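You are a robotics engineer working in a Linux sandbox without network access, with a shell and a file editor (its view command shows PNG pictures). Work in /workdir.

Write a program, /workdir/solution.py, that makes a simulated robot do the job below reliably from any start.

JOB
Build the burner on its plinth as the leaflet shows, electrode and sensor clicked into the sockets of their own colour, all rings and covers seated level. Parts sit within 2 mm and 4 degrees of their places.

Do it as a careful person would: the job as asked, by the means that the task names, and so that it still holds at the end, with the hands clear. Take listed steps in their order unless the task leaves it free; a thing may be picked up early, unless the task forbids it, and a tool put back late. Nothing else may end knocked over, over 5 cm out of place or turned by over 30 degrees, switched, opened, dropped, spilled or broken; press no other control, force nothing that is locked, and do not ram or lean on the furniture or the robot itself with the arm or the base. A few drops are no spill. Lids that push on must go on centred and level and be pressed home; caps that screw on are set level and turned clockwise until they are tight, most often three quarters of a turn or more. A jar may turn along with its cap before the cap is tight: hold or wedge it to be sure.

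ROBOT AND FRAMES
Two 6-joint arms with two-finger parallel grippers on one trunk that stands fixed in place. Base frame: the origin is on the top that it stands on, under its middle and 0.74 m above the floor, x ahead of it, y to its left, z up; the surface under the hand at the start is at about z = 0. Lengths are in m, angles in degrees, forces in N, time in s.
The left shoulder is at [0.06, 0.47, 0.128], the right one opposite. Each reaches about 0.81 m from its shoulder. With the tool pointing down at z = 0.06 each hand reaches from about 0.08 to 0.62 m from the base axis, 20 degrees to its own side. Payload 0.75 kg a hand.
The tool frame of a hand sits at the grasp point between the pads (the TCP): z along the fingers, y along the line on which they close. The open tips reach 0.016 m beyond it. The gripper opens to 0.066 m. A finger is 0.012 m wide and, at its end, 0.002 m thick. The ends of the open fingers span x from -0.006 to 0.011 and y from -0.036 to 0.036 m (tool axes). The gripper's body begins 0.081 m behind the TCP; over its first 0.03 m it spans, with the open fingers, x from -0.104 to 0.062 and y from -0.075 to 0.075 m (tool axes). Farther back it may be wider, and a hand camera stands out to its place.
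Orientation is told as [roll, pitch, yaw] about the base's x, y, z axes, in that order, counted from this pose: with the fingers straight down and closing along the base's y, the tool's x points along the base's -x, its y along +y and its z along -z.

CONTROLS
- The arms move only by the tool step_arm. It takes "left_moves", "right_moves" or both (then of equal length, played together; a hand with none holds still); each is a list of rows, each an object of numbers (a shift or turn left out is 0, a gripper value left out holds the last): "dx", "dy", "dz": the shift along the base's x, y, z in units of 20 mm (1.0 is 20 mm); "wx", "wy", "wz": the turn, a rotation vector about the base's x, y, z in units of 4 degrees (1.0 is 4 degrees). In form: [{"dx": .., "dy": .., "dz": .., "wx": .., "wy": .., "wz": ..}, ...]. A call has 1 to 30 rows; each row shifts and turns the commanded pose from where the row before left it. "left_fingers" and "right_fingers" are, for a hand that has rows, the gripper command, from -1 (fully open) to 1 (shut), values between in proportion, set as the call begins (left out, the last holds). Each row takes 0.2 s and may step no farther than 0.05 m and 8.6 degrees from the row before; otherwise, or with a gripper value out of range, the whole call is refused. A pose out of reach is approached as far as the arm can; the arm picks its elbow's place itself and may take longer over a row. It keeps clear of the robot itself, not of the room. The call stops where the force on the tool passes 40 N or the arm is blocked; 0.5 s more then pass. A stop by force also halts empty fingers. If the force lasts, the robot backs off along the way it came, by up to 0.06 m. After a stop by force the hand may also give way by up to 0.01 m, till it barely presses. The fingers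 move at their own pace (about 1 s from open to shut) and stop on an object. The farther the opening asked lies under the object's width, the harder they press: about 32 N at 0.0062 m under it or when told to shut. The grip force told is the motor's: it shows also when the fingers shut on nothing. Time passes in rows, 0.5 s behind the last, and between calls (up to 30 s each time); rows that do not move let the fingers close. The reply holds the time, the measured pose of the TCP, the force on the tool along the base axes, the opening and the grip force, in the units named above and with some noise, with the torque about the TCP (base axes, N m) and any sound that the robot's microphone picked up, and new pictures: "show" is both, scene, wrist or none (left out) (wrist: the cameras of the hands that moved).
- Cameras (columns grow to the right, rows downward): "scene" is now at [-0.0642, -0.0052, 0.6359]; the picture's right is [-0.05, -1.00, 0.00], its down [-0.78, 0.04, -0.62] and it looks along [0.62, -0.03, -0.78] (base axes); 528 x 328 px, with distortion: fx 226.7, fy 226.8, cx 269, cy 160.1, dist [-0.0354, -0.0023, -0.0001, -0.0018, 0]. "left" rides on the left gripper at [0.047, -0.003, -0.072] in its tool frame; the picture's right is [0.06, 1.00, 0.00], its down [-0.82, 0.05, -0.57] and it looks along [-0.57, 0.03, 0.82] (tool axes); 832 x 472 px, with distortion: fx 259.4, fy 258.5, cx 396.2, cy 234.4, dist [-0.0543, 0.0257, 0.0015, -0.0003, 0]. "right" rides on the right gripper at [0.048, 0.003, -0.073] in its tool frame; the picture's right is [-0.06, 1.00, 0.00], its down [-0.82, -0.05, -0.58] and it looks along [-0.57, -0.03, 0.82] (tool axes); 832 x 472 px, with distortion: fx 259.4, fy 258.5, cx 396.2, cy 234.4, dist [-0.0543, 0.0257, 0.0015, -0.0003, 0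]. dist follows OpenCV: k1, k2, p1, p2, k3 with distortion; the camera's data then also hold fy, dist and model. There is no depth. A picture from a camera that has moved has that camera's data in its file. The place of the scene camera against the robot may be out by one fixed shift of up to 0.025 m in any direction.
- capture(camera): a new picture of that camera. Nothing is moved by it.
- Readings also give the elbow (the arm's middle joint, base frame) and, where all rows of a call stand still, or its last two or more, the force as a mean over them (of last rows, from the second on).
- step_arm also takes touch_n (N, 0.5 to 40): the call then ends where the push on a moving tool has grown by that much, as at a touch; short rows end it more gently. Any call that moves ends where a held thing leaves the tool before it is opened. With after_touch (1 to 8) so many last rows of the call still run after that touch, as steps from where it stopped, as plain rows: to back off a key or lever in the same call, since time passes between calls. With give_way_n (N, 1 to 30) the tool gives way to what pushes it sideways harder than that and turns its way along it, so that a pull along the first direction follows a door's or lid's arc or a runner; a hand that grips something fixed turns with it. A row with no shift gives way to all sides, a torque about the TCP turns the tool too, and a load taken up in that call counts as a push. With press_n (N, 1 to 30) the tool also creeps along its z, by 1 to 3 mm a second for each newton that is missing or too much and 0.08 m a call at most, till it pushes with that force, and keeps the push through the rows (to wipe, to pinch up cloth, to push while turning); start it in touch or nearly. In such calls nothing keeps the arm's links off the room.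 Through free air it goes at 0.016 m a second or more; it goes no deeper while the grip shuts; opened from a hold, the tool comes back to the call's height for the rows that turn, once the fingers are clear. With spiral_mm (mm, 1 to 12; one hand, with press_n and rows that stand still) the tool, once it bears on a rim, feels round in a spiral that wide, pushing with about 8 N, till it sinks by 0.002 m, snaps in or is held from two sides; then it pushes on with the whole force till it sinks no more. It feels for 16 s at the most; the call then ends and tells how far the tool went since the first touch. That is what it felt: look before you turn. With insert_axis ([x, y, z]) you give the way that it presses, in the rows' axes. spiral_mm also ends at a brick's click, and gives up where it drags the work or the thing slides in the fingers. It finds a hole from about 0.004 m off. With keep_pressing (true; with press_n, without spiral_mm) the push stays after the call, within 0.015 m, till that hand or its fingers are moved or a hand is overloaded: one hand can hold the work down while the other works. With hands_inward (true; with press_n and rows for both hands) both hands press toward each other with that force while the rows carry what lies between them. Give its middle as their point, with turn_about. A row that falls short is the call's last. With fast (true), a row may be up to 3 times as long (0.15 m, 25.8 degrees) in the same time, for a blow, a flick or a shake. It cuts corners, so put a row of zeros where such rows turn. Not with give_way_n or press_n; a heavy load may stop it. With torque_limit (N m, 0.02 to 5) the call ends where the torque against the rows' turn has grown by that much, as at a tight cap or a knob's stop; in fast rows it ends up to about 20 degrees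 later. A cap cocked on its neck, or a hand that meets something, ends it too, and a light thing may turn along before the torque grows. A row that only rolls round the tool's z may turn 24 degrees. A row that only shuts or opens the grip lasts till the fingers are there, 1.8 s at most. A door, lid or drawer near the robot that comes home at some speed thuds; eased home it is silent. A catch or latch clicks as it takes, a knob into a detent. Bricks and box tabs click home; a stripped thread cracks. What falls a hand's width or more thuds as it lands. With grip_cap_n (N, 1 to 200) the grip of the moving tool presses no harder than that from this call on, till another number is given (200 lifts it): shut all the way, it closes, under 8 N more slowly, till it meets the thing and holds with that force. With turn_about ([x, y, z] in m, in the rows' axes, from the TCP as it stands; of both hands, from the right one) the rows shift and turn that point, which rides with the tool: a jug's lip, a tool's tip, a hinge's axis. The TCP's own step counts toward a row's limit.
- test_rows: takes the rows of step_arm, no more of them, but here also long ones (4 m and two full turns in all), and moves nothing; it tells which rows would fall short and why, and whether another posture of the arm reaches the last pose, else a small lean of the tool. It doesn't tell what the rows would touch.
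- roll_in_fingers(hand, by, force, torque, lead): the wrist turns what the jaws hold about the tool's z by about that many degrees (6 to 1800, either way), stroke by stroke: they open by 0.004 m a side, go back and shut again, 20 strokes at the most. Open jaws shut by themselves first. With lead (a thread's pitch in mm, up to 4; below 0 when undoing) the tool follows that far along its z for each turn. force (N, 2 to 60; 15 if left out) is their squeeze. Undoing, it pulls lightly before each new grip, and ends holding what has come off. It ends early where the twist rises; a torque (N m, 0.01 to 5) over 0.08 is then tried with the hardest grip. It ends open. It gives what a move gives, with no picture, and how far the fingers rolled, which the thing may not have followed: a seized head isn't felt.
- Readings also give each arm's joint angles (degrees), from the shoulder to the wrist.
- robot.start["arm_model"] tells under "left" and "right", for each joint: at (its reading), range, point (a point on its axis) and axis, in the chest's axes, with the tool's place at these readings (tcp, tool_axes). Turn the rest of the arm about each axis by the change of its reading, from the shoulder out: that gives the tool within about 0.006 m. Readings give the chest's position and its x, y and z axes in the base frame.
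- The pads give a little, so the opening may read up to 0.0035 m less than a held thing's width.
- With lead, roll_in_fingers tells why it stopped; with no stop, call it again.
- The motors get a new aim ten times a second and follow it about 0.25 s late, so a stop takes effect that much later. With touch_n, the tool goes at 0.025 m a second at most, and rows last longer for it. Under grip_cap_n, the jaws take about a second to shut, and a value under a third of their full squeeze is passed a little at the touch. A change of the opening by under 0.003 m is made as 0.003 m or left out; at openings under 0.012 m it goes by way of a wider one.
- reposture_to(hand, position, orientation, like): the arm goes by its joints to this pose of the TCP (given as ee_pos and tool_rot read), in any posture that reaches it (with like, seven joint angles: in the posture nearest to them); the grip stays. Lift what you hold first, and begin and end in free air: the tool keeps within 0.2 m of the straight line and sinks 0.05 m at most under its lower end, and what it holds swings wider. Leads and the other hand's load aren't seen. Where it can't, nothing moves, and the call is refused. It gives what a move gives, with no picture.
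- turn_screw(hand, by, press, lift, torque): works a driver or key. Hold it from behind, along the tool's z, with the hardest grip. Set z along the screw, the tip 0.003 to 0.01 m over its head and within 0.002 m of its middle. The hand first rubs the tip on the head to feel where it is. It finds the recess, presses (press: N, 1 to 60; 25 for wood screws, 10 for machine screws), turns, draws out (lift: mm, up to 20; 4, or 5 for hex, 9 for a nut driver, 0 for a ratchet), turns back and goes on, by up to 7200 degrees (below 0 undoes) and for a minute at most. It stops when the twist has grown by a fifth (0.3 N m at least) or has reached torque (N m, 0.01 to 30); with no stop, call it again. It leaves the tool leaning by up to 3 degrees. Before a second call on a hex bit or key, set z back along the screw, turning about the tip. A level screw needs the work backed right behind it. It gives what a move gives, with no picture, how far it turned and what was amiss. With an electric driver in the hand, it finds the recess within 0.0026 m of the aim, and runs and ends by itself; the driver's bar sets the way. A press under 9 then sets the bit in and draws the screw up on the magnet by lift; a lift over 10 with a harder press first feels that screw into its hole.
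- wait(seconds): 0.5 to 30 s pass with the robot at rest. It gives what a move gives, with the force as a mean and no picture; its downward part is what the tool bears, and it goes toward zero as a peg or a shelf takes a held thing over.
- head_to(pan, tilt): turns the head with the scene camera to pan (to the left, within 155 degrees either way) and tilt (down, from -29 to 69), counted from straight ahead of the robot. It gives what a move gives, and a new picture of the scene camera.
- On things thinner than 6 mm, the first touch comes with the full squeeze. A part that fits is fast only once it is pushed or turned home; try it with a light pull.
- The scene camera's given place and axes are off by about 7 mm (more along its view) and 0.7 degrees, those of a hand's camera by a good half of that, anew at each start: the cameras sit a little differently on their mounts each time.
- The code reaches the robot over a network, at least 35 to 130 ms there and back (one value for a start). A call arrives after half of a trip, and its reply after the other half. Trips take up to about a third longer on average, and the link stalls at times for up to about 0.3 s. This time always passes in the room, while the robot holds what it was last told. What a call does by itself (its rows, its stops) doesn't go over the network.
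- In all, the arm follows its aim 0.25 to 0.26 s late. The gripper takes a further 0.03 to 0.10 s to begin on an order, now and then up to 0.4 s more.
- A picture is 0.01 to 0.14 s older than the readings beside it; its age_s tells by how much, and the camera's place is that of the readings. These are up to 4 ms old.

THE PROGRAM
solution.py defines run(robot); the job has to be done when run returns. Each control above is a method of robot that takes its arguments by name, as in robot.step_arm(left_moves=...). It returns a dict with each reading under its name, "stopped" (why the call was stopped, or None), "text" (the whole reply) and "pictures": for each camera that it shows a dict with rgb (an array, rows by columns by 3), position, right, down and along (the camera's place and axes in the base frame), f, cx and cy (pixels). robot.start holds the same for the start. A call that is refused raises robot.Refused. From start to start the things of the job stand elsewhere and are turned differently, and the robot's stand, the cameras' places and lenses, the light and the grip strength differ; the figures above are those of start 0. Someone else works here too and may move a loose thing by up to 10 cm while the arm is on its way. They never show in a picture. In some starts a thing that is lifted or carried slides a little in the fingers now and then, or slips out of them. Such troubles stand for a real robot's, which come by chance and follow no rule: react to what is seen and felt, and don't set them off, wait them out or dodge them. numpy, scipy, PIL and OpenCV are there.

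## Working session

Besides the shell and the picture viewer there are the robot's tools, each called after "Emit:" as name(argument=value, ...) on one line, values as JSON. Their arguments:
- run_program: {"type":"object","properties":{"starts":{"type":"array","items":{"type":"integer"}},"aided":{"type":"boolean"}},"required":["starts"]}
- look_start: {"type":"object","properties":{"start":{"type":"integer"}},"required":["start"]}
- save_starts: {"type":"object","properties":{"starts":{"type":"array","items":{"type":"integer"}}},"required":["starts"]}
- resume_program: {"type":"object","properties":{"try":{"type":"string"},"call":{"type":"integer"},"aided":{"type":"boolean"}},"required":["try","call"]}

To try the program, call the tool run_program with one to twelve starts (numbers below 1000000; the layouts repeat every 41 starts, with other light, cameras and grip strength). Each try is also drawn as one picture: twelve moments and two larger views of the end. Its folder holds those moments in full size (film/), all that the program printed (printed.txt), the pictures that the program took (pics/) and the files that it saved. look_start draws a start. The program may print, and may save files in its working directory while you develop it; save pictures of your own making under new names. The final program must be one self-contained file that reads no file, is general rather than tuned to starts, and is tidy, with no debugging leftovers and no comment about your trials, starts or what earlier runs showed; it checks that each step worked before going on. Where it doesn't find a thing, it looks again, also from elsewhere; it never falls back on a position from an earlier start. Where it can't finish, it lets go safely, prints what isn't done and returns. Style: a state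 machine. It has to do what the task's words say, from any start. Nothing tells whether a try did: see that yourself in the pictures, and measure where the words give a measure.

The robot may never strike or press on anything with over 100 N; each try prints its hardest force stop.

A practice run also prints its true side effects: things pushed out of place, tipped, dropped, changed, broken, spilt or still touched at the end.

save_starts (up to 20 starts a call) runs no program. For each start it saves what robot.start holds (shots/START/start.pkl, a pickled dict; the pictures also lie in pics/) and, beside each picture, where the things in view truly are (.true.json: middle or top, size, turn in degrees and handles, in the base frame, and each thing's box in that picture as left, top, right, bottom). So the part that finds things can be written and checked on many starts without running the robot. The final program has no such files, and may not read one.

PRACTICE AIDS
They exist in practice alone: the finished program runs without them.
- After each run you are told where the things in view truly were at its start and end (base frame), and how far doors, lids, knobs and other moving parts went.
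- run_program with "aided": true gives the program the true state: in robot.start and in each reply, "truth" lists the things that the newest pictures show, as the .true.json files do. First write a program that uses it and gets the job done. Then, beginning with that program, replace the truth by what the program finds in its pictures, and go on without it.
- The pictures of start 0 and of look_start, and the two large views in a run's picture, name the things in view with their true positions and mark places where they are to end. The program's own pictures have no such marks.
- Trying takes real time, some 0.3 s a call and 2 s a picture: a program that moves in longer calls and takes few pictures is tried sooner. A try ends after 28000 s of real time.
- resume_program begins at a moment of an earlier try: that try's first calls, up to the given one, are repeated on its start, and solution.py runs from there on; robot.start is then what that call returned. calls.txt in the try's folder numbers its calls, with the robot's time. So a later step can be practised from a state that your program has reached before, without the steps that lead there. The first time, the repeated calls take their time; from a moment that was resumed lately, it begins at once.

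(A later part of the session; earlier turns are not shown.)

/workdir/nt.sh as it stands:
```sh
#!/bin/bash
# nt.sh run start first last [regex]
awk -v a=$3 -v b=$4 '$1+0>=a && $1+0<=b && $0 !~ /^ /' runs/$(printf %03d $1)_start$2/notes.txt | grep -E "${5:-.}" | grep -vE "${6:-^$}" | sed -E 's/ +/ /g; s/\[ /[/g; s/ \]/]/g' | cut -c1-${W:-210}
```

Emit:
run_program(starts=[97,98,99,100,101,103,104,105,106,107])

```text
start 97: the program ran to its end; ended at 706 s after 428 calls; force stops 0; side effects: none; picture: runs/033_start97/film.png
truly, at the start (base frame, m): burner plinth middle [0.317, -0.015, 0.023], turned 9.0 degrees; mixing tube middle [0.154, 0.097, 0.017], turned -15.0 degrees; spoked burner head middle [0.452, 0.299, 0.023], turned 94.0 degrees; brass flame ring middle [0.302, 0.367, 0.019], turned -86.0 degrees; black cover ring middle [0.405, -0.24, 0.019], turned -90.0 degrees; small brass crown middle [0.254, -0.441, 0.022], turned 63.0 degrees; small black cover middle [0.284, -0.275, 0.02], turned -164.0 degrees; spark electrode middle [0.435, -0.385, 0.036], turned -90.0 degrees; flame sensor middle [0.375, -0.385, 0.036], turned -90.0 degrees; burner parts board middle [0.34, -0.3, 0.012], turned -90.0 degrees; burner ring board middle [0.34, 0.26, 0.006], turned -90.0 degrees; burner leaflet middle [0.615, -0.01, 0.133], turned -89.0 degrees
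truly, at the end (base frame, m): burner plinth middle [0.317, -0.015, 0.023], turned 9.0 degrees; mixing tube middle [0.317, -0.015, 0.05], turned 63.0 degrees; spoked burner head middle [0.452, 0.299, 0.023], turned 94.0 degrees; brass flame ring middle [0.302, 0.367, 0.019], turned -86.0 degrees; black cover ring middle [0.404, -0.24, 0.019], turned -90.0 degrees; small brass crown middle [0.253, -0.441, 0.022], turned 63.0 degrees; small black cover middle [0.283, -0.275, 0.02], turned -164.0 degrees; spark electrode middle [0.285, -0.02, 0.056], turned -153.0 degrees; flame sensor middle [0.312, 0.017, 0.056], turned 38.0 degrees; burner parts board middle [0.339, -0.3, 0.012], turned -90.0 degrees; burner ring board middle [0.34, 0.26, 0.006], turned -90.0 degrees; teal t-shirt middle [0.245, -0.648, 0.022], its own corners (two of the hem, then the upper outer ends) [[0.268, -0.699, 0.003], [0.239, -0.644, 0.002], [0.307, -0.616, 0.001], [0.13, -0.692, 0.001]], the middle of its top edge [0.21, -0.603, 0.002], 22% lying open
spark electrode: it is not between the fingers
flame sensor: it is not between the fingers
mixing tube: it is not between the fingers
Not done: spoked head, brass ring, black ring, brass crown, black cover

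start 98: the program ran to its end; ended at 719 s after 427 calls; force stops 0; side effects: none; picture: runs/033_start98/film.png
truly, at the start (base frame, m): burner plinth middle [0.3, -0.02, 0.023], turned -90.0 degrees; mixing tube middle [0.19, 0.149, 0.029], turned 44.0 degrees; spoked burner head middle [0.339, 0.233, 0.023], turned 86.0 degrees; brass flame ring middle [0.265, 0.405, 0.019], turned -51.0 degrees; black cover ring middle [0.345, -0.476, 0.014], turned -93.0 degrees; small brass crown middle [0.399, -0.297, 0.022], turned 14.0 degrees; small black cover middle [0.275, -0.191, 0.02], turned -97.0 degrees; spark electrode middle [0.414, -0.392, 0.036], turned -93.0 degrees; flame sensor middle [0.353, -0.389, 0.036], turned -93.0 degrees; burner parts board middle [0.323, -0.303, 0.012], turned -93.0 degrees; burner ring board middle [0.33, 0.258, 0.006], turned -91.0 degrees; burner leaflet middle [0.613, -0.144, 0.133], turned -89.0 degrees; teal t-shirt middle [0.245, -0.648, 0.022], its own corners (two of the hem, then the upper outer ends) [[0.268, -0.699, 0.003], [0.239, -0.644, 0.002], [0.307, -0.616, 0.001], [0.13, -0.692, 0.001]], the middle of its top edge [0.21, -0.603, 0.002], 22% lying open
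truly, at the end (base frame, m): burner plinth middle [0.3, -0.02, 0.023], turned -90.0 degrees; mixing tube middle [0.3, -0.02, 0.05], turned 27.0 degrees; spoked burner head middle [0.339, 0.233, 0.023], turned 86.0 degrees; brass flame ring middle [0.265, 0.405, 0.019], turned -51.0 degrees; black cover ring middle [0.345, -0.476, 0.014], turned -93.0 degrees; small brass crown middle [0.399, -0.297, 0.022], turned 14.0 degrees; small black cover middle [0.275, -0.191, 0.02], turned -97.0 degrees; spark electrode middle [0.3, 0.012, 0.056], turned -42.0 degrees; flame sensor middle [0.333, -0.02, 0.056], turned -48.0 degrees; burner parts board middle [0.323, -0.303, 0.012], turned -93.0 degrees; burner ring board middle [0.33, 0.258, 0.006], turned -91.0 degrees; teal t-shirt middle [0.245, -0.648, 0.022], its own corners (two of the hem, then the upper outer ends) [[0.268, -0.699, 0.003], [0.239, -0.644, 0.002], [0.307, -0.616, 0.001], [0.13, -0.692, 0.001]], the middle of its top edge [0.21, -0.603, 0.002], 22% lying open
spark electrode: it is not between the fingers
flame sensor: it is not between the fingers
mixing tube: it is not between the fingers
Not done: spoked head, brass ring, black ring, brass crown, black cover

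start 99: the program ran to its end; ended at 1925 s after 1127 calls; force stops 0; side effects: none; picture: runs/033_start99/film.png
truly, at the start (base frame, m): burner plinth middle [0.239, -0.027, 0.023], turned -173.0 degrees; mixing tube middle [0.155, 0.135, 0.017], turned -22.0 degrees; spoked burner head middle [0.316, 0.195, 0.023], turned -158.0 degrees; brass flame ring middle [0.296, 0.363, 0.019], turned 95.0 degrees; black cover ring middle [0.391, -0.244, 0.019], turned -149.0 degrees; small brass crown middle [0.18, -0.368, 0.019], turned -162.0 degrees; small black cover middle [0.167, -0.252, 0.01], turned 47.0 degrees; spark electrode middle [0.435, -0.385, 0.036], turned -90.0 degrees; flame sensor middle [0.375, -0.385, 0.036], turned -90.0 degrees; burner parts board middle [0.34, -0.3, 0.012], turned -90.0 degrees; burner ring board middle [0.34, 0.26, 0.006], turned -90.0 degrees; teal t-shirt middle [0.245, -0.648, 0.022], its own corners (two of the hem, then the upper outer ends) [[0.268, -0.699, 0.003], [0.239, -0.644, 0.002], [0.307, -0.616, 0.001], [0.13, -0.692, 0.001]], the middle of its top edge [0.21, -0.603, 0.002], 22% lying open
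truly, at the end (base frame, m): burner plinth middle [0.239, -0.027, 0.023], turned -173.0 degrees; mixing tube middle [0.239, -0.026, 0.05], turned 40.0 degrees; spoked burner head middle [0.316, 0.195, 0.023], turned -158.0 degrees; brass flame ring middle [0.296, 0.363, 0.019], turned 95.0 degrees; black cover ring middle [0.391, -0.244, 0.019], turned -149.0 degrees; small brass crown middle [0.179, -0.368, 0.019], turned -163.0 degrees; small black cover middle [0.167, -0.252, 0.01], turned 47.0 degrees; spark electrode middle [0.271, -0.023, 0.056], turned -21.0 degrees; flame sensor middle [0.243, -0.059, 0.056], turned -54.0 degrees; burner parts board middle [0.34, -0.3, 0.012], turned -90.0 degrees; burner ring board middle [0.34, 0.26, 0.006], turned -90.0 degrees; teal t-shirt middle [0.245, -0.648, 0.022], its own corners (two of the hem, then the upper outer ends) [[0.268, -0.699, 0.003], [0.239, -0.644, 0.002], [0.307, -0.616, 0.001], [0.13, -0.692, 0.001]], the middle of its top edge [0.21, -0.603, 0.002], 22% lying open
spark electrode: it is not between the fingers
spark electrode: it is not where it was seen
spark electrode: it is not where it was seen
spark electrode: it is not where it was seen
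spark electrode: it is not where it was seen
spark electrode: it is not where it was seen
spark electrode: it is not where it was seen
spark electrode: it is not where it was seen
spark electrode: it is not where it was seen
spark electrode: it is not where it was seen
flame sensor: it is not between the fingers
mixing tube: it was moved
mixing tube: it is not between the fingers
Not done: spoked head, brass ring, black ring, brass crown, black cover

start 100: the program ran to its end; ended at 1164 s after 637 calls; force stops 0; side effects: none; picture: runs/033_start100/film.png
truly, at the start (base frame, m): burner plinth middle [0.3, -0.02, 0.023], turned -90.0 degrees; mixing tube middle [0.216, 0.149, 0.029], turned -2.0 degrees; spoked burner head middle [0.413, 0.224, 0.023], turned -8.0 degrees; brass flame ring middle [0.288, 0.407, 0.018], turned 82.0 degrees; black cover ring middle [0.383, -0.229, 0.019], turned -54.0 degrees; small brass crown middle [0.47, -0.458, 0.016], turned 151.0 degrees; small black cover middle [0.175, -0.22, 0.014], turned -172.0 degrees; spark electrode middle [0.435, -0.385, 0.036], turned -90.0 degrees; flame sensor middle [0.375, -0.385, 0.036], turned -90.0 degrees; burner parts board middle [0.34, -0.3, 0.012], turned -90.0 degrees; burner ring board middle [0.34, 0.26, 0.006], turned -90.0 degrees; burner leaflet middle [0.605, -0.02, 0.133], turned -90.0 degrees; teal t-shirt middle [0.246, -0.648, 0.022], its own corners (two of the hem, then the upper outer ends) [[0.269, -0.698, 0.003], [0.24, -0.644, 0.002], [0.307, -0.615, 0.001], [0.131, -0.692, 0.001]], the middle of its top edge [0.21, -0.603, 0.002], 22% lying open
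truly, at the end (base frame, m): burner plinth middle [0.3, -0.02, 0.023], turned -90.0 degrees; mixing tube middle [0.3, -0.02, 0.05], turned 7.0 degrees; spoked burner head middle [0.413, 0.224, 0.023], turned -8.0 degrees; brass flame ring middle [0.288, 0.407, 0.018], turned 82.0 degrees; black cover ring middle [0.384, -0.238, 0.019], turned -56.0 degrees; small brass crown middle [0.403, -0.532, 0.01], turned 155.0 degrees; small black cover middle [0.174, -0.221, 0.01], turned -174.0 degrees; spark electrode middle [0.3, 0.013, 0.056], turned -19.0 degrees; flame sensor middle [0.333, -0.02, 0.056], turned -57.0 degrees; burner parts board middle [0.339, -0.308, 0.012], turned -92.0 degrees; burner ring board middle [0.34, 0.26, 0.006], turned -90.0 degrees; teal t-shirt middle [0.246, -0.648, 0.022], its own corners (two of the hem, then the upper outer ends) [[0.269, -0.698, 0.003], [0.24, -0.644, 0.002], [0.307, -0.615, 0.001], [0.131, -0.692, 0.001]], the middle of its top edge [0.21, -0.603, 0.002], 22% lying open
spark electrode: it is not between the fingers
spark electrode: it is not where it was seen
spark electrode: it is not where it was seen
spark electrode: it is not where it was seen
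flame sensor: it is not between the fingers
mixing tube: it is not between the fingers
Not done: spoked head, brass ring, black ring, brass crown, black cover

start 101: the program ran to its end; ended at 1732 s after 1068 calls; force stops 4, the hardest at 42 N; side effects: none; picture: runs/033_start101/film.png
truly, at the start (base frame, m): burner plinth middle [0.3, -0.02, 0.023], turned -90.0 degrees; mixing tube middle [0.171, 0.083, 0.017], turned -179.0 degrees; spoked burner head middle [0.41, 0.2, 0.023], turned -50.0 degrees; brass flame ring middle [0.267, 0.379, 0.019], turned -114.0 degrees; black cover ring middle [0.392, -0.221, 0.019], turned -110.0 degrees; small brass crown middle [0.18, -0.359, 0.019], turned 115.0 degrees; small black cover middle [0.237, -0.269, 0.02], turned 27.0 degrees; spark electrode middle [0.435, -0.385, 0.036], turned -90.0 degrees; flame sensor middle [0.375, -0.385, 0.036], turned -90.0 degrees; burner ring board middle [0.34, 0.26, 0.006], turned -90.0 degrees; burner parts board middle [0.34, -0.3, 0.012], turned -90.0 degrees
truly, at the end (base frame, m): burner plinth middle [0.3, -0.02, 0.023], turned -90.0 degrees; mixing tube middle [0.171, 0.083, 0.017], turned -179.0 degrees; spoked burner head middle [0.41, 0.2, 0.023], turned -50.0 degrees; brass flame ring middle [0.267, 0.379, 0.019], turned -114.0 degrees; black cover ring middle [0.391, -0.221, 0.019], turned -111.0 degrees; small brass crown middle [0.177, -0.359, 0.018], turned 115.0 degrees; small black cover middle [0.236, -0.269, 0.02], turned 26.0 degrees; spark electrode middle [0.3, 0.012, 0.056], turned -40.0 degrees; flame sensor middle [0.105, -0.215, 0.005], turned -176.0 degrees; burner parts board middle [0.339, -0.3, 0.012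], turned -90.0 degrees; burner ring board middle [0.34, 0.26, 0.006], turned -90.0 degrees; teal t-shirt middle [0.245, -0.648, 0.022], its own corners (two of the hem, then the upper outer ends) [[0.268, -0.699, 0.003], [0.239, -0.644, 0.002], [0.307, -0.616, 0.001], [0.13, -0.692, 0.001]], the middle of its top edge [0.21, -0.603, 0.002], 22% lying open
spark electrode: it is not between the fingers
flame sensor: it is not between the fingers
flame sensor: the fingers do not get round it
flame sensor: the fingers do not get round it
flame sensor: the fingers do not get round it
flame sensor: the fingers do not get round it
flame sensor: the fingers do not get round it
flame sensor: the fingers do not get round it
flame sensor: the fingers do not get round it
flame sensor: the fingers do not get round it
flame sensor: the fingers do not get round it
flame sensor: the fingers do not get round it
Not done: flame sensor, mixing tube, spoked head, brass ring, black ring, brass crown, black cover, latching both pins

start 103: the program ran to its end; ended at 1798 s after 1040 calls; force stops 0; side effects: none; picture: runs/033_start103/film.png
truly, at the start (base frame, m): burner plinth middle [0.305, -0.008, 0.023], turned -96.0 degrees; mixing tube middle [0.159, 0.136, 0.017], turned 138.0 degrees; spoked burner head middle [0.375, 0.216, 0.023], turned 155.0 degrees; brass flame ring middle [0.324, 0.394, 0.019], turned 27.0 degrees; black cover ring middle [0.405, -0.24, 0.019], turned -90.0 degrees; small brass crown middle [0.304, -0.352, 0.022], turned 54.0 degrees; small black cover middle [0.295, -0.193, 0.02], turned -179.0 degrees; spark electrode middle [0.435, -0.385, 0.036], turned -90.0 degrees; flame sensor middle [0.375, -0.385, 0.036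], turned -90.0 degrees; burner parts board middle [0.34, -0.3, 0.012], turned -90.0 degrees; burner ring board middle [0.34, 0.26, 0.006], turned -90.0 degrees; burner leaflet middle [0.616, -0.013, 0.133], turned -90.0 degrees; teal t-shirt middle [0.246, -0.648, 0.022], its own corners (two of the hem, then the upper outer ends) [[0.269, -0.698, 0.003], [0.24, -0.644, 0.002], [0.307, -0.615, 0.001], [0.131, -0.692, 0.001]], the middle of its top edge [0.21, -0.603, 0.002], 22% lying open
truly, at the end (base frame, m): burner plinth middle [0.305, -0.01, 0.023], turned -96.0 degrees; mixing tube middle [0.08, 0.232, 0.017], turned -3.0 degrees; spoked burner head middle [0.375, 0.216, 0.023], turned 155.0 degrees; brass flame ring middle [0.324, 0.394, 0.019], turned 27.0 degrees; black cover ring middle [0.405, -0.24, 0.019], turned -90.0 degrees; small brass crown middle [0.304, -0.352, 0.022], turned 54.0 degrees; small black cover middle [0.295, -0.193, 0.02], turned -179.0 degrees; spark electrode middle [0.308, 0.023, 0.056], turned -84.0 degrees; flame sensor middle [0.337, -0.013, 0.056], turned -36.0 degrees; burner parts board middle [0.34, -0.3, 0.012], turned -90.0 degrees; burner ring board middle [0.34, 0.26, 0.006], turned -90.0 degrees; teal t-shirt middle [0.246, -0.648, 0.022], its own corners (two of the hem, then the upper outer ends) [[0.269, -0.698, 0.003], [0.24, -0.644, 0.002], [0.307, -0.615, 0.001], [0.131, -0.692, 0.001]], the middle of its top edge [0.21, -0.603, 0.002], 22% lying open
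spark electrode: it is not between the fingers
flame sensor: it is not between the fingers
mixing tube: it is not where it was seen
mixing tube: it is not between the fingers
mixing tube: it is not where it was seen
mixing tube: it is not where it was seen
mixing tube: it is not where it was seen
mixing tube: it is not where it was seen
mixing tube: it is not where it was seen
mixing tube: it is not where it was seen
mixing tube: it is not where it was seen
mixing tube: it is not where it was seen
mixing tube: it is not where it was seen
Not done: mixing tube, spoked head, brass ring, black ring, brass crown, black cover

start 104: the program ran to its end; ended at 1788 s after 995 calls; force stops 0; side effects: none; picture: runs/033_start104/film.png
truly, at the start (base frame, m): burner plinth middle [0.265, -0.021, 0.023], turned -100.0 degrees; mixing tube middle [0.161, 0.157, 0.017], turned -123.0 degrees; spoked burner head middle [0.392, 0.226, 0.023], turned 45.0 degrees; brass flame ring middle [0.348, 0.391, 0.019], turned -7.0 degrees; black cover ring middle [0.375, -0.235, 0.019], turned 171.0 degrees; small brass crown middle [0.233, -0.316, 0.022], turned 85.0 degrees; small black cover middle [0.158, -0.265, 0.008], turned -25.0 degrees; spark electrode middle [0.435, -0.385, 0.036], turned -90.0 degrees; flame sensor middle [0.375, -0.385, 0.036], turned -90.0 degrees; burner parts board middle [0.34, -0.3, 0.012], turned -90.0 degrees; burner ring board middle [0.332, 0.257, 0.006], turned -91.0 degrees; burner leaflet middle [0.62, -0.009, 0.133], turned -89.0 degrees; teal t-shirt middle [0.245, -0.648, 0.022], its own corners (two of the hem, then the upper outer ends) [[0.268, -0.699, 0.003], [0.239, -0.644, 0.002], [0.307, -0.616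, 0.001], [0.13, -0.692, 0.001]], the middle of its top edge [0.21, -0.603, 0.002], 22% lying open
truly, at the end (base frame, m): burner plinth middle [0.199, -0.014, 0.023], turned -100.0 degrees; mixing tube middle [0.161, 0.157, 0.017], turned -123.0 degrees; spoked burner head middle [0.392, 0.226, 0.023], turned 45.0 degrees; brass flame ring middle [0.348, 0.391, 0.019], turned -7.0 degrees; black cover ring middle [0.375, -0.239, 0.019], turned 172.0 degrees; small brass crown middle [0.233, -0.321, 0.022], turned 85.0 degrees; small black cover middle [0.158, -0.265, 0.008], turned -25.0 degrees; spark electrode middle [0.205, 0.018, 0.056], turned 130.0 degrees; flame sensor middle [0.247, -0.132, 0.005], turned -114.0 degrees; burner parts board middle [0.34, -0.304, 0.012], turned -89.0 degrees; burner ring board middle [0.332, 0.257, 0.006], turned -91.0 degrees; teal t-shirt middle [0.245, -0.648, 0.022], its own corners (two of the hem, then the upper outer ends) [[0.268, -0.699, 0.003], [0.239, -0.644, 0.002], [0.307, -0.616, 0.001], [0.13, -0.692, 0.001]], the middle of its top edge [0.21, -0.603, 0.002], 22% lying open
setting up: the plinth was moved
spark electrode: it is not between the fingers
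flame sensor: it is not between the fingers
flame sensor: it is not where it was seen
flame sensor: it is not where it was seen
flame sensor: it is not where it was seen
flame sensor: it is not where it was seen
flame sensor: it was not found
flame sensor: it was moved
flame sensor: it was moved
flame sensor: the fingers do not get round it
flame sensor: the fingers do not get round it
flame sensor: it is not between the fingers
Not done: flame sensor, mixing tube, spoked head, brass ring, black ring, brass crown, black cover, latching both pins

start 105: the program ran to its end; ended at 857 s after 514 calls; force stops 0; side effects: none; picture: runs/033_start105/film.png
truly, at the start (base frame, m): burner plinth middle [0.3, -0.119, 0.023], turned -92.0 degrees; mixing tube middle [0.156, -0.064, 0.017], turned 77.0 degrees; spoked burner head middle [0.369, 0.123, 0.023], turned -52.0 degrees; brass flame ring middle [0.332, 0.298, 0.019], turned -83.0 degrees; black cover ring middle [0.405, -0.34, 0.019], turned -90.0 degrees; small brass crown middle [0.317, -0.48, 0.022], turned -138.0 degrees; small black cover middle [0.281, -0.266, 0.02], turned 172.0 degrees; spark electrode middle [0.435, -0.485, 0.036], turned -90.0 degrees; flame sensor middle [0.375, -0.485, 0.036], turned -90.0 degrees; burner parts board middle [0.34, -0.4, 0.012], turned -90.0 degrees; burner ring board middle [0.301, 0.185, 0.006], turned -92.0 degrees; burner leaflet middle [0.616, -0.154, 0.133], turned -92.0 degrees; teal t-shirt middle [0.245, -0.748, 0.022], its own corners (two of the hem, then the upper outer ends) [[0.268, -0.799, 0.003], [0.239, -0.744, 0.002], [0.307, -0.716, 0.001], [0.13, -0.792, 0.001]], the middle of its top edge [0.21, -0.703, 0.002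], 22% lying open
truly, at the end (base frame, m): burner plinth middle [0.3, -0.119, 0.023], turned -92.0 degrees; mixing tube middle [0.3, -0.12, 0.05], turned 119.0 degrees; spoked burner head middle [0.369, 0.123, 0.023], turned -52.0 degrees; brass flame ring middle [0.333, 0.297, 0.019], turned -83.0 degrees; black cover ring middle [0.405, -0.34, 0.019], turned -90.0 degrees; small brass crown middle [0.316, -0.48, 0.022], turned -138.0 degrees; small black cover middle [0.281, -0.266, 0.02], turned 172.0 degrees; spark electrode middle [0.301, -0.087, 0.056], turned -61.0 degrees; flame sensor middle [0.333, -0.121, 0.056], turned -100.0 degrees; burner parts board middle [0.34, -0.4, 0.012], turned -90.0 degrees; burner ring board middle [0.301, 0.185, 0.006], turned -92.0 degrees; teal t-shirt middle [0.245, -0.748, 0.022], its own corners (two of the hem, then the upper outer ends) [[0.268, -0.799, 0.003], [0.239, -0.744, 0.002], [0.307, -0.716, 0.001], [0.13, -0.792, 0.001]], the middle of its top edge [0.21, -0.703, 0.002], 22% lying open
spark electrode: it is not between the fingers
spark electrode: it does not go home
flame sensor: it is not between the fingers
mixing tube: it is not between the fingers
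Not done: spoked head, brass ring, black ring, brass crown, black cover

start 106: the program ran to its end; ended at 1628 s after 876 calls; force stops 0; side effects: none; picture: runs/033_start106/film.png
truly, at the start (base frame, m): burner plinth middle [0.3, -0.07, 0.023], turned -90.0 degrees; mixing tube middle [0.201, 0.091, 0.029], turned 58.0 degrees; spoked burner head middle [0.405, 0.151, 0.023], turned -49.0 degrees; brass flame ring middle [0.291, 0.363, 0.017], turned 81.0 degrees; black cover ring middle [0.393, -0.27, 0.019], turned -58.0 degrees; small brass crown middle [0.31, -0.436, 0.022], turned 50.0 degrees; small black cover middle [0.19, -0.289, 0.02], turned -148.0 degrees; spark electrode middle [0.435, -0.435, 0.036], turned -90.0 degrees; flame sensor middle [0.375, -0.435, 0.036], turned -90.0 degrees; burner ring board middle [0.334, 0.21, 0.006], turned -89.0 degrees; burner parts board middle [0.34, -0.35, 0.012], turned -90.0 degrees
truly, at the end (base frame, m): burner plinth middle [0.3, -0.07, 0.023], turned -90.0 degrees; mixing tube middle [0.201, 0.091, 0.029], turned 58.0 degrees; spoked burner head middle [0.405, 0.151, 0.023], turned -49.0 degrees; brass flame ring middle [0.291, 0.363, 0.017], turned 81.0 degrees; black cover ring middle [0.39, -0.27, 0.019], turned -58.0 degrees; small brass crown middle [0.338, -0.382, 0.022], turned 49.0 degrees; small black cover middle [0.187, -0.287, 0.02], turned -148.0 degrees; spark electrode middle [0.3, -0.037, 0.056], turned -27.0 degrees; flame sensor middle [0.37, -0.405, 0.02], turned 129.0 degrees; burner parts board middle [0.336, -0.35, 0.012], turned -91.0 degrees; burner ring board middle [0.334, 0.21, 0.006], turned -89.0 degrees; teal t-shirt middle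 [0.246, -0.698, 0.022], its own corners (two of the hem, then the upper outer ends) [[0.269, -0.748, 0.003], [0.24, -0.694, 0.002], [0.307, -0.665, 0.001], [0.131, -0.742, 0.001]], the middle of its top edge [0.21, -0.653, 0.002], 22% lying open
spark electrode: it is not between the fingers
flame sensor: it is not between the fingers
flame sensor: it is not where it was seen
flame sensor: it is not where it was seen
flame sensor: it is not between the fingers
flame sensor: it is not where it was seen
flame sensor: it is not where it was seen
flame sensor: it is not where it was seen
flame sensor: it is not where it was seen
flame sensor: it is not where it was seen
flame sensor: it was not found
flame sensor: it is not where it was seen
Not done: flame sensor, mixing tube, spoked head, brass ring, black ring, brass crown, black cover, latching both pins

start 107: the program ran to its end; ended at 652 s after 564 calls; force stops 0; side effects: none; picture: runs/033_start107/film.png
truly, at the start (base frame, m): burner plinth middle [0.32, -0.021, 0.023], turned 84.0 degrees; mixing tube middle [0.169, 0.033, 0.017], turned 23.0 degrees; spoked burner head middle [0.354, 0.199, 0.023], turned 16.0 degrees; brass flame ring middle [0.343, 0.389, 0.019], turned 22.0 degrees; black cover ring middle [0.405, -0.24, 0.019], turned -90.0 degrees; small brass crown middle [0.239, -0.315, 0.022], turned -4.0 degrees; small black cover middle [0.149, -0.267, 0.008], turned 40.0 degrees; spark electrode middle [0.435, -0.385, 0.036], turned -90.0 degrees; flame sensor middle [0.375, -0.385, 0.036], turned -90.0 degrees; burner parts board middle [0.34, -0.3, 0.012], turned -90.0 degrees; burner leaflet middle [0.611, 0.003, 0.133], turned -91.0 degrees; burner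 ring board middle [0.312, 0.272, 0.006], turned -89.0 degrees; teal t-shirt middle [0.246, -0.648, 0.022], its own corners (two of the hem, then the upper outer ends) [[0.269, -0.698, 0.003], [0.24, -0.644, 0.002], [0.307, -0.615, 0.001], [0.131, -0.692, 0.001]], the middle of its top edge [0.21, -0.603, 0.002], 22% lying open
truly, at the end (base frame, m): burner plinth middle [0.326, -0.024, 0.023], turned 84.0 degrees; mixing tube middle [0.169, 0.033, 0.017], turned 23.0 degrees; spoked burner head middle [0.354, 0.199, 0.023], turned 16.0 degrees; brass flame ring middle [0.343, 0.389, 0.019], turned 22.0 degrees; black cover ring middle [0.405, -0.24, 0.019], turned -90.0 degrees; small brass crown middle [0.239, -0.315, 0.022], turned -4.0 degrees; small black cover middle [0.149, -0.267, 0.008], turned 40.0 degrees; spark electrode middle [0.361, -0.036, 0.042], turned 72.0 degrees; flame sensor middle [0.375, -0.385, 0.036], turned -90.0 degrees; burner parts board middle [0.34, -0.3, 0.012], turned -90.0 degrees; burner ring board middle [0.312, 0.272, 0.006], turned -89.0 degrees; teal t-shirt middle [0.246, -0.648, 0.022], its own corners (two of the hem, then the upper outer ends) [[0.269, -0.698, 0.003], [0.24, -0.644, 0.002], [0.307, -0.615, 0.001], [0.131, -0.692, 0.001]], the middle of its top edge [0.21, -0.603, 0.002], 22% lying open
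spark electrode: it is not between the fingers
spark electrode: it does not go home
spark electrode: it does not go home
spark electrode: it does not go home
spark electrode: it does not go home
spark electrode: it does not go home
spark electrode: it does not go home
spark electrode: it does not go home
spark electrode: it does not go home
spark electrode: it does not go home
spark electrode: it does not go home
Not done: spark electrode, flame sensor, mixing tube, spoked head, brass ring, black ring, brass crown, black cover, latching both pins
```

```bash
cd /workdir; for s in 99 100 104 106 103; do echo "--- $s"; W=170 ./nt.sh 33 $s 0 2000 "DROP|track down|inspect [0-9]|last look|SETBACK" | grep -v "not where"; done
```

```text
--- 99
78 136.0 inspect 0.31 [1.01 0.24] [1.302 0.396 -1.161] [0.446 -0.386 0.011] 0.3
83 142.5 last look 0.4 0.43 [1.09 0.24] [0.5 0.3 -0.1][0.29 -0.1 -0.]
87 148.8 DROP spark electrode [0.447 -0.385 0.063]
88 150.2 SETBACK it is not between the fingers
117 180.1 track down spark electrode [np.float64(0.17)] [370. 300. 19.] [344. 294. 19.] [378. -414. 19.] [355. -480. 7.] [447. -386. 34.]
134 229.5 inspect 0.03 [0.77 0.02] [-9.671 16.612 14.827] [0.356 0.307 0.054] 152.2
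187 301.3 track down spark electrode [np.float64(0.23)] [373. 303. 19.] [378. -414. 19.] [355. -481. 7.] [412. -484. 7.] [447. -386. 34.]
202 348.8 inspect 0.05 [0.51 0.12] [6.465 11.671 0.798] [0.405 -0.401 0.013] 71.5
255 421.7 track down spark electrode [np.float64(0.23)] [373. 300. 19.] [355. -481. 7.] [378. -412. 19.] [172. 17. 39.] [447. -386. 34.]
270 469.7 inspect 0.02 [1.17 0.41] [-9.755 13.352 4.463] [0.342 -0.488 0.002] 64.3
323 545.4 track down spark electrode [np.float64(0.16)] [372. 300. 19.] [355. -481. 7.] [378. -414. 19.] [413. -481. 7.] [447. -386. 34.]
338 592.8 inspect 0.02 [1.13 0.43] [16.104 17.749 -4.033] [0.43 -0.486 0.002] 88.6
391 669.0 track down spark electrode [np.float64(0.21)] [190. -108. 39.] [373. 300. 19.] [378. -414. 19.] [356. -484. 7.] [447. -386. 34.]
407 720.6 inspect 0.09 [1.78 0.05] [-15.719 -5.137 -7.189] [0.169 -0.091 0.033] 94.2
459 795.3 track down spark electrode [np.float64(0.19)] [372. 300. 19.] [378. -414. 19.] [80. 600. 7.] [415. -484. 7.] [447. -386. 34.]
476 844.3 inspect 0.03 [0.67 0.12] [-11.59 10.833 1.299] [0.378 0.298 0.017] 82.6
529 917.1 track down spark electrode [np.float64(0.2)] [372. 300. 19.] [378. -412. 19.] [412. -481. 7.] [355. -483. 7.] [447. -386. 34.]
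544 964.9 inspect 0.06 [0.52 0.13] [4.568 10.053 1.137] [0.403 -0.401 0.013] 71.8
597 1047.0 track down spark electrode [np.float64(0.19)] [370. 302. 19.] [378. -412. 19.] [356. -483. 7.] [413. -484. 7.] [447. -386. 34.]
612 1094.5 inspect 0.02 [1.18 0.42] [16.377 14.442 4.857] [0.374 -0.489 0.003] 65.7
665 1169.7 track down spark electrode [np.float64(0.24)] [370. 302. 19.] [378. -414. 19.] [356. -484. 7.] [412. -483. 7.] [447. -386. 34.]
680 1217.4 inspect 0.02 [1.13 0.43] [16.367 15.086 3.013] [0.427 -0.488 0.] 63.6
733 1291.8 track down spark electrode [np.float64(0.16)] [372. 300. 19.] [378. -412. 19.] [355. -483. 7.] [412. -484. 7.] [447. -386. 34.]
748 1338.7 inspect 0.45 [1.11 0.23] [-0.491 -0.339 0.391] [0.447 -0.386 0.012] 0.5
753 1375.2 last look 0.49 0.5 [1.12 0.22] [0.2 0.2 0.3][0.28 -0.94 -0.]
814 1443.8 inspect 0.4 [0.6 0.61] [0.602 0.93 -1.794] [0.386 -0.386 0.01] 0.4
819 1450.5 last look 0.46 0.47 [0.67 0.6] [0.3 -0.2 0.2][-0.36 -0.38 -0.]
826 1459.8 DROP flame sensor [0.386 -0.385 0.071]
827 1461.1 SETBACK it is not between the fingers
856 1490.7 track down flame sensor [np.float64(0.36)] [386. -387. 36.] [372. 298. 19.] [356. -483. 7.] [378. -412. 19.] [446. -387. 30.] [387. -386. 33.]
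871 1538.0 inspect 0.43 [0.7 0.57] [0.534 0.747 -1.214] [0.387 -0.386 0.012] 0.9
876 1574.7 last look 0.47 0.54 [0.66 0.61] [0.3 -0. -0.3][-0.02 -0.51 -0.]
952 1655.8 inspect 0.52 [0.8 0.4] [-0.362 -0.075 0.063] [0.167 0.135 -0.] 0.4
957 1661.9 last look 0.27 0.01 [0.83 0.42] [0.4 -1.3 -1.8][-0.37 0.3 0.]
957 1661.9 SETBACK it was moved
996 1732.6 inspect 0.56 [0.77 0.41] [-0.524 0.067 0.021] [0.127 0.212 -0.001] 1.2
1004 1739.5 last look 0.53 0.56 [0.6 0.48] [0.2 -1.7 -0.9][-1.12 -0.05 -0.]
1012 1751.7 DROP mixing tube [0.191 0.092 0.096]
1013 1753.2 SETBACK it is not between the fingers
1065 1805.5 track down mixing tube [np.float64(0.01)] [180. 101. 7.] [354. -480. 7.] [373. 296. 19.] [140. 206. 7.] [128. 211. 15.]
1081 1855.6 inspect 0.49 [0.63 0.39] [-3.412 -7.518 9.559] [0.176 0.093 -0.] 0.2
1087 1879.3 last look 0.53 0.52 [0.59 0.43] [0.2 -0.5 -0.3][-0.56 0.01 -0.]
--- 100
80 145.5 inspect 0.57 [1.17 0.21] [-0.421 0.416 -1.735] [0.436 -0.385 0.011] 0.4
85 152.1 last look 0.54 0.57 [1.29 0.22] [0.4 -0.1 0.5][-0.37 -1.07 -0.]
89 158.7 DROP spark electrode [0.434 -0.385 0.053]
90 160.1 SETBACK it is not between the fingers
119 191.7 track down spark electrode [np.float64(0.01)] [404. -528. 7.] [452. -460. 7.] [410. -382. 30.] [467. -442. 7.] [436. -385. 34.]
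134 240.8 inspect 0.0 [0.59 0.53] [-1.797 -5.71 3.618] [0.418 -0.519 0.004] 72.6
187 327.3 track down spark electrode [np.float64(0.01)] [404. -528. 7.] [452. -459. 7.] [463. -444. 7.] [410. -382. 30.] [436. -385. 34.]
202 375.6 inspect 0.03 [0.71 0.44] [16.733 14.288 -2.486] [0.448 -0.445 0.012] 109.9
255 455.4 track down spark electrode [np.float64(0.0)] [407. -540. 7.] [452. -457. 7.] [464. -444. 7.] [412. -382. 30.] [436. -385. 34.]
270 503.9 inspect 0.07 [0.81 0.09] [2.422 7.455 9.667] [0.449 -0.439 0.003] 53.4
323 590.2 track down spark electrode [np.float64(0.01)] [407. -536. 7.] [452. -459. 7.] [463. -444. 7.] [410. -382. 30.] [436. -385. 34.]
338 638.1 inspect 0.46 [1.45 0.18] [5.324 -2.302 -2.544] [0.438 -0.385 0.026] 87.2
344 682.4 last look 0.45 0.39 [1.48 0.16] [-0.2 -0.3 -0.][-0. -0. -0.81]
406 768.5 inspect 0.55 [0.63 0.65] [0.149 -7.399 0.263] [0.376 -0.393 0.012] 1.3
411 776.1 last look 0.6 0.63 [0.68 0.62] [-0.3 0.1 0.3][0.38 -0.08 0.01]
418 786.0 DROP flame sensor [0.372 -0.394 0.089]
419 787.4 SETBACK it is not between the fingers
447 817.1 track down flame sensor [np.float64(0.5)] [373. -394. 36.] [407. -538. 7.] [403. -168. 19.] [366. -168. 19.] [440. -375. 19.] [375. -393. 35.]
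462 865.3 inspect 0.49 [0.73 0.58] [0.094 0.437 -0.856] [0.374 -0.393 0.012] 1.1
467 902.7 last look 0.53 0.55 [0.67 0.61] [0.7 0. -0.9][-0.1 -0.26 -0.]
533 981.8 inspect 0.63 [0.61 0.14] [-0.153 -0.797 -0.873] [0.217 0.15 0.012] 0.3
538 989.1 last look 0.65 0.63 [0.49 0.15] [0.2 -0.1 -0.][-0.14 -0.11 -0.]
542 995.6 DROP mixing tube [0.217 0.15 0.066]
543 997.8 SETBACK it is not between the fingers
572 1029.8 track down mixing tube [np.float64(0.51)] [217. 150. 30.] [407. -538. 7.] [403. -168. 19.] [367. -168. 19.] [379. -394. 30.] [217. 150. 29.]
590 1084.2 inspect 0.61 [0.5 0.17] [0.26 -0.674 -1.434] [0.217 0.149 0.011] 0.3
595 1113.3 last look 0.67 0.58 [0.49 0.16] [-0.1 -0. 0.2][-0.11 0.16 -0.]
--- 104
46 79.5 SETBACK the plinth was moved
118 210.1 inspect 0.46 [1.05 0.25] [-0.396 1.09 -0.348] [0.437 -0.381 0.012] 0.2
123 216.3 last look 0.42 0.47 [1.13 0.24] [0.7 -0.3 -1.][-0.09 -0.34 -0.]
132 229.6 DROP spark electrode [0.276 -0.134 0.077]
133 230.9 SETBACK it is not between the fingers
186 283.4 track down spark electrode [np.float64(0.0)] [302. -135. 7.] [378. 303. 19.] [401. -720. 7.] [439. -381. 30.] [438. -381. 33.]
201 331.0 inspect 0.29 [1.13 0.22] [-1.205 0.213 -2.443] [0.279 -0.135 0.005] 91.8
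206 359.0 last look 0.33 0.29 [1.56 0.18] [0.1 -0.4 -0.][-0. -0. 0.02]
274 447.5 inspect 0.39 [0.64 0.61] [-0.114 0.697 0.86] [0.377 -0.382 0.012] 1.5
279 454.7 last look 0.45 0.48 [0.66 0.63] [1.2 0.3 -2.8][-0.03 -0.07 -0.]
284 465.3 DROP flame sensor [0.269 -0.152 0.098]
285 466.8 SETBACK it is not between the fingers
313 495.2 track down flame sensor [np.float64(0.0)] [439. -381. 30.] [250. -145. 7.] [430. 266. 19.] [380. -382. 30.] [378. -382. 32.]
328 542.4 inspect 0.14 [0.93 0.36] [13.349 -2.145 -11.029] [0.452 -0.361 0.02] 92.6
381 624.5 track down flame sensor [np.float64(0.0)] [439. -381. 30.] [248. -145. 7.] [430. 266. 19.] [380. -382. 30.] [378. -382. 32.]
396 672.8 inspect 0.11 [0.72 0.53] [-4.072 5.753 -2.251] [0.265 -0.148 0.004] 88.6
449 755.6 track down flame sensor [np.float64(0.0)] [439. -381. 30.] [250. -145. 7.] [380. 302. 19.] [380. -382. 30.] [378. -382. 32.]
466 804.9 inspect 0.0 [0.97 0.2] [10.341 -14.266 14.902] [0.372 0.295 0.044] 116.7
519 887.0 track down flame sensor [np.float64(0.0)] [439. -381. 30.] [252. -145. 7.] [376. 303. 19.] [380. -381. 30.] [378. -382. 32.]
534 934.3 inspect 0.07 [1.23 0.43] [-8.358 -8.809 -8.87] [0.395 -0.392 0.021] 89.3
587 1016.6 track down flame sensor [np.float64(0.0)] [445. -384. 19.] [252. -145. 7.] [376. 303. 19.] [384. -385. 19.] [378. -382. 32.]
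587 1016.6 SETBACK it was not found
639 1097.0 track down flame sensor [np.float64(0.0)] [445. -384. 19.] [250. -145. 7.] [378. 303. 19.] [385. -384. 19.] [378. -382. 32.]
654 1143.9 inspect 0.15 [0.96 0.38] [7.053 3.339 0.256] [0.453 -0.403 0.018] 86.7
659 1179.6 last look 0.11 0.08 [0.91 0.41] [0.1 1.3 0.][-0. 0. -0.23]
659 1179.6 SETBACK it was moved
712 1234.1 track down flame sensor [np.float64(0.0)] [446. -385. 19.] [252. -145. 7.] [361. -484. 7.] [384. -387. 19.] [378. -382. 32.]
727 1281.3 inspect 0.16 [0.96 0.38] [5.545 4.834 0.329] [0.453 -0.403 0.018] 86.7
732 1318.2 last look 0.12 0.1 [0.9 0.4] [0.2 1.3 0.][-0. 0. -0.3]
732 1318.2 SETBACK it was moved
785 1372.4 track down flame sensor [np.float64(0.0)] [446. -385. 19.] [250. -145. 7.] [360. -480. 7.] [384. -387. 19.] [378. -382. 32.]
800 1419.3 inspect 0.13 [0.96 0.38] [5.763 4.633 0.335] [0.453 -0.403 0.018] 85.6
805 1454.8 last look 0.18 0.17 [0.85 0.38] [0.2 0.5 0.][0. 0. 0.01]
814 1469.0 SETBACK the fingers do not get round it
867 1522.7 track down flame sensor [np.float64(0.0)] [446. -385. 19.] [252. -145. 7.] [356. -475. 7.] [384. -387. 19.] [378. -382. 32.]
882 1570.2 inspect 0.14 [0.96 0.38] [5.604 4.746 0.471] [0.453 -0.403 0.018] 86.6
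887 1602.9 last look 0.19 0.17 [0.93 0.42] [0.2 0.3 -0.][-0. 0. -0.1]
896 1617.1 SETBACK the fingers do not get round it
949 1670.8 track down flame sensor [np.float64(0.0)] [248. -145. 7.] [446. -385. 19.] [361. -483. 7.] [384. -387. 19.] [378. -382. 32.]
964 1719.1 inspect 0.1 [0.76 0.5] [-6.489 -4.289 5.885] [0.262 -0.151 0.002] 61.2
971 1761.5 last look 0.17 0.17 [0.58 0.36] [6.1 -2.8 0.][-0. -0. -1.5]
991 1779.3 SETBACK it is not between the fingers
--- 106
80 144.9 inspect 0.49 [0.98 0.26] [-0.301 1.495 0.491] [0.43 -0.439 0.012] 0.5
85 151.4 last look 0.49 0.5 [1.15 0.24] [0.3 0.1 -0.5][-0.33 -0.15 -0.]
89 158.2 DROP spark electrode [0.43 -0.44 0.064]
90 159.6 SETBACK it is not between the fingers
119 190.3 track down spark electrode [np.float64(0.0)] [427. -409. 19.] [378. 309. 19.] [331. -564. 7.] [379. -399. 19.] [430. -439. 34.]
134 238.1 inspect 0.4 [1.3 0.13] [2.432 -4.673 0.658] [0.428 -0.435 0.028] 110.4
139 270.4 last look 0.47 0.57 [1.33 0.17] [0.1 -1.8 0.][0. 0. 0.37]
200 347.1 inspect 0.47 [0.62 0.64] [0.917 0.873 1.148] [0.369 -0.439 0.012] 0.9
205 354.6 last look 0.55 0.58 [0.66 0.63] [1. 0.1 -1.9][0.31 -0.29 0.]
211 362.9 DROP flame sensor [0.369 -0.439 0.067]
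212 364.4 SETBACK it is not between the fingers
241 394.7 track down flame sensor [np.float64(0.0)] [344. -393. 19.] [320. -445. 19.] [436. -444. 19.] [376. -444. 19.] [369. -439. 33.]
256 442.7 inspect 0.05 [0.77 0.52] [1.546 -10.387 4.436] [0.327 -0.406 0.035] 122.3
309 526.7 track down flame sensor [np.float64(0.0)] [346. -393. 19.] [319. -445. 19.] [430. -439. 30.] [372. -438. 30.] [369. -439. 33.]
324 575.2 inspect 0.0 [0.76 0.14] [18.447 7.037 10.345] [0.325 -0.449 0.045] 134.6
377 652.0 track down flame sensor [np.float64(0.0)] [344. -391. 19.] [320. -445. 19.] [428. -439. 30.] [372. -438. 30.] [369. -439. 33.]
392 699.8 inspect 0.23 [0.95 0.38] [14.99 0.529 -9.292] [0.444 -0.461 0.019] 86.9
398 741.2 last look 0.16 0.19 [1.29 0.38] [-1.2 0.1 0.][-0. 0. -0.53]
413 756.2 SETBACK it is not between the fingers
466 812.6 track down flame sensor [np.float64(0.0)] [344. -396. 19.] [319. -445. 19.] [480. -342. 19.] [368. -438. 30.] [369. -439. 33.]
481 860.4 inspect 0.05 [1.16 0.43] [5.925 14.792 -3.682] [0.49 -0.31 0.002] 52.6
534 945.4 track down flame sensor [np.float64(0.0)] [344. -394. 19.] [318. -447. 19.] [478. -411. 19.] [373. -442. 19.] [369. -439. 33.]
549 993.2 inspect 0.05 [1.01 0.43] [3.779 5.98 -1.29] [0.49 -0.42 0.003] 47.6
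602 1077.6 track down flame sensor [np.float64(0.0)] [344. -394. 19.] [318. -447. 19.] [478. -411. 19.] [370. -436. 30.] [369. -439. 33.]
617 1125.6 inspect 0.09 [1.21 0.44] [-10.963 -10.123 -9.947] [0.381 -0.449 0.018] 84.6
670 1210.3 track down flame sensor [np.float64(0.0)] [344. -396. 19.] [316. -448. 19.] [478. -406. 19.] [370. -436. 30.] [369. -439. 33.]
685 1258.2 inspect 0.09 [0.65 0.48] [18.872 -12.773 2.994] [0.359 -0.426 0.036] 128.8
738 1342.0 track down flame sensor [np.float64(0.0)] [344. -394. 19.] [316. -447. 19.] [478. -414. 19.] [370. -436. 30.] [369. -439. 33.]
753 1390.3 inspect 0.0 [0.74 0.16] [17.807 10.08 9.657] [0.345 -0.449 0.013] 47.2
806 1464.2 track down flame sensor [np.float64(0.0)] [344. -394. 19.] [316. -448. 19.] [478. -411. 19.] [374. -442. 19.] [369. -439. 33.]
806 1464.2 SETBACK it was not found
858 1546.7 track down flame sensor [np.float64(0.0)] [344. -394. 19.] [308. -448. 19.] [478. -411. 19.] [370. -436. 30.] [369. -439. 33.]
873 1594.4 inspect 0.1 [0.67 0.38] [13.985 -15.477 13.553] [0.366 -0.396 0.016] 43.9
--- 103
80 140.5 inspect 0.5 [1.09 0.22] [-0.612 0.812 0.191] [0.43 -0.387 0.012] 0.4
85 146.9 last look 0.5 0.47 [1.18 0.22] [0.5 0.2 -0.4][0.19 -0.25 0.]
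95 160.6 DROP spark electrode [0.339 -0.12 0.078]
96 162.8 SETBACK it is not between the fingers
125 193.1 track down spark electrode [np.float64(0.01)] [384. -144. 7.] [379. 300. 19.] [432. -720. 7.] [432. -385. 30.] [431. -386. 34.]
140 240.3 inspect 0.24 [1.27 0.16] [1.88 5.3 0.196] [0.378 -0.118 0.001] 74.0
145 271.9 last look 0.43 0.42 [1.08 0.16] [-0.7 -0.1 -0.][-0. 0. 0.75]
226 370.3 inspect 0.44 [0.61 0.61] [0.292 0.827 1.038] [0.372 -0.386 0.012] 2.0
231 377.7 last look 0.5 0.58 [0.67 0.59] [0.3 -0.2 -0.5][0.15 0.29 0.01]
236 385.6 DROP flame sensor [0.372 -0.388 0.079]
237 387.1 SETBACK it is not between the fingers
266 416.4 track down flame sensor [np.float64(0.39)] [371. -389. 32.] [432. -385. 30.] [380. 300. 19.] [329. -582. 7.] [376. 267. 19.] [371. -387. 34.]
281 463.9 inspect 0.44 [0.71 0.57] [-0.541 1.107 2.052] [0.371 -0.388 0.012] 1.1
286 500.2 last look 0.58 0.62 [0.67 0.58] [0.7 0. -1.2][0.08 -0.01 0.]
372 593.7 inspect 0.09 [1.03 0.39] [12.171 -1.937 -3.518] [0.182 0.137 0.012] 88.3
411 665.3 inspect 0.53 [0.7 0.4] [0.435 0.399 1.438] [0.126 0.206 0.] 1.2
420 673.5 last look 0.61 0.67 [0.54 0.48] [-0.3 -1.5 -0.2][-1.33 0.2 0.01]
424 681.1 DROP mixing tube [0.124 0.205 0.094]
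425 682.5 SETBACK it is not between the fingers
477 735.2 track down mixing tube [np.float64(0.0)] [446. -477. 7.] [354. -475. 7.] [420. -720. 7.] [139. 200. 7.] [126. 205. 17.]
492 782.9 inspect 0.07 [1.02 0.43] [3.674 11.366 9.785] [0.452 -0.481 0.009] 62.9
545 857.8 track down mixing tube [np.float64(0.0)] [312. -94. 39.] [301. -55. 39.] [501. -231. 7.] [139. 200. 7.] [126. 205. 17.]
560 905.4 inspect 0.1 [1.12 0.11] [7.134 3.26 4.392] [0.32 -0.075 0.047] 100.9
612 978.1 track down mixing tube [np.float64(0.0)] [355. -477. 7.] [440. -705. 7.] [337. -579. 7.] [139. 200. 7.] [126. 205. 17.]
627 1025.6 inspect 0.07 [1.12 0.42] [-6.124 12.201 8.557] [0.351 -0.48 0.008] 63.1
680 1099.9 track down mixing tube [np.float64(0.0)] [354. -475. 7.] [337. -537. 7.] [337. -580. 7.] [139. 200. 7.] [126. 205. 17.]
695 1148.5 inspect 0.02 [1.25 0.42] [-15.837 2.79 6.118] [0.329 -0.521 0.005] 62.3
748 1223.0 track down mixing tube [np.float64(0.0)] [355. -477. 7.] [337. -580. 7.] [338. -537. 7.] [140. 201. 7.] [126. 205. 17.]
763 1270.9 inspect 0.03 [1.01 0.4] [-14.606 5.642 4.733] [0.335 -0.565 0.006] 69.2
816 1347.5 track down mixing tube [np.float64(0.0)] [355. -477. 7.] [334. -577. 7.] [335. -537. 7.] [139. 200. 7.] [126. 205. 17.]
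832 1398.1 inspect 0.08 [0.9 0.39] [16.423 -3.986 16.023] [0.141 0.196 0.014] 56.9
886 1470.9 track down mixing tube [np.float64(0.0)] [314. -94. 39.] [304. -55. 39.] [354. -475. 7.] [140. 201. 7.] [126. 205. 17.]
901 1518.5 inspect 0.1 [1.33 0.08] [-13.722 4.966 5.476] [0.303 -0.073 0.048] 100.4
954 1594.7 track down mixing tube [np.float64(0.0)] [355. -477. 7.] [496. -252. 7.] [337. -580. 7.] [139. 200. 7.] [126. 205. 17.]
969 1643.1 inspect 0.06 [1.11 0.42] [-6.695 12.488 10.058] [0.348 -0.48 0.011] 69.3
1022 1716.8 track down mixing tube [np.float64(0.0)] [355. -477. 7.] [335. -577. 7.] [391. -403. 19.] [139. 200. 7.] [126. 205. 17.]
1037 1764.1 inspect 0.13 [1.18 0.43] [4.378 15.319 2.916] [0.379 -0.388 0.026] 102.2
```

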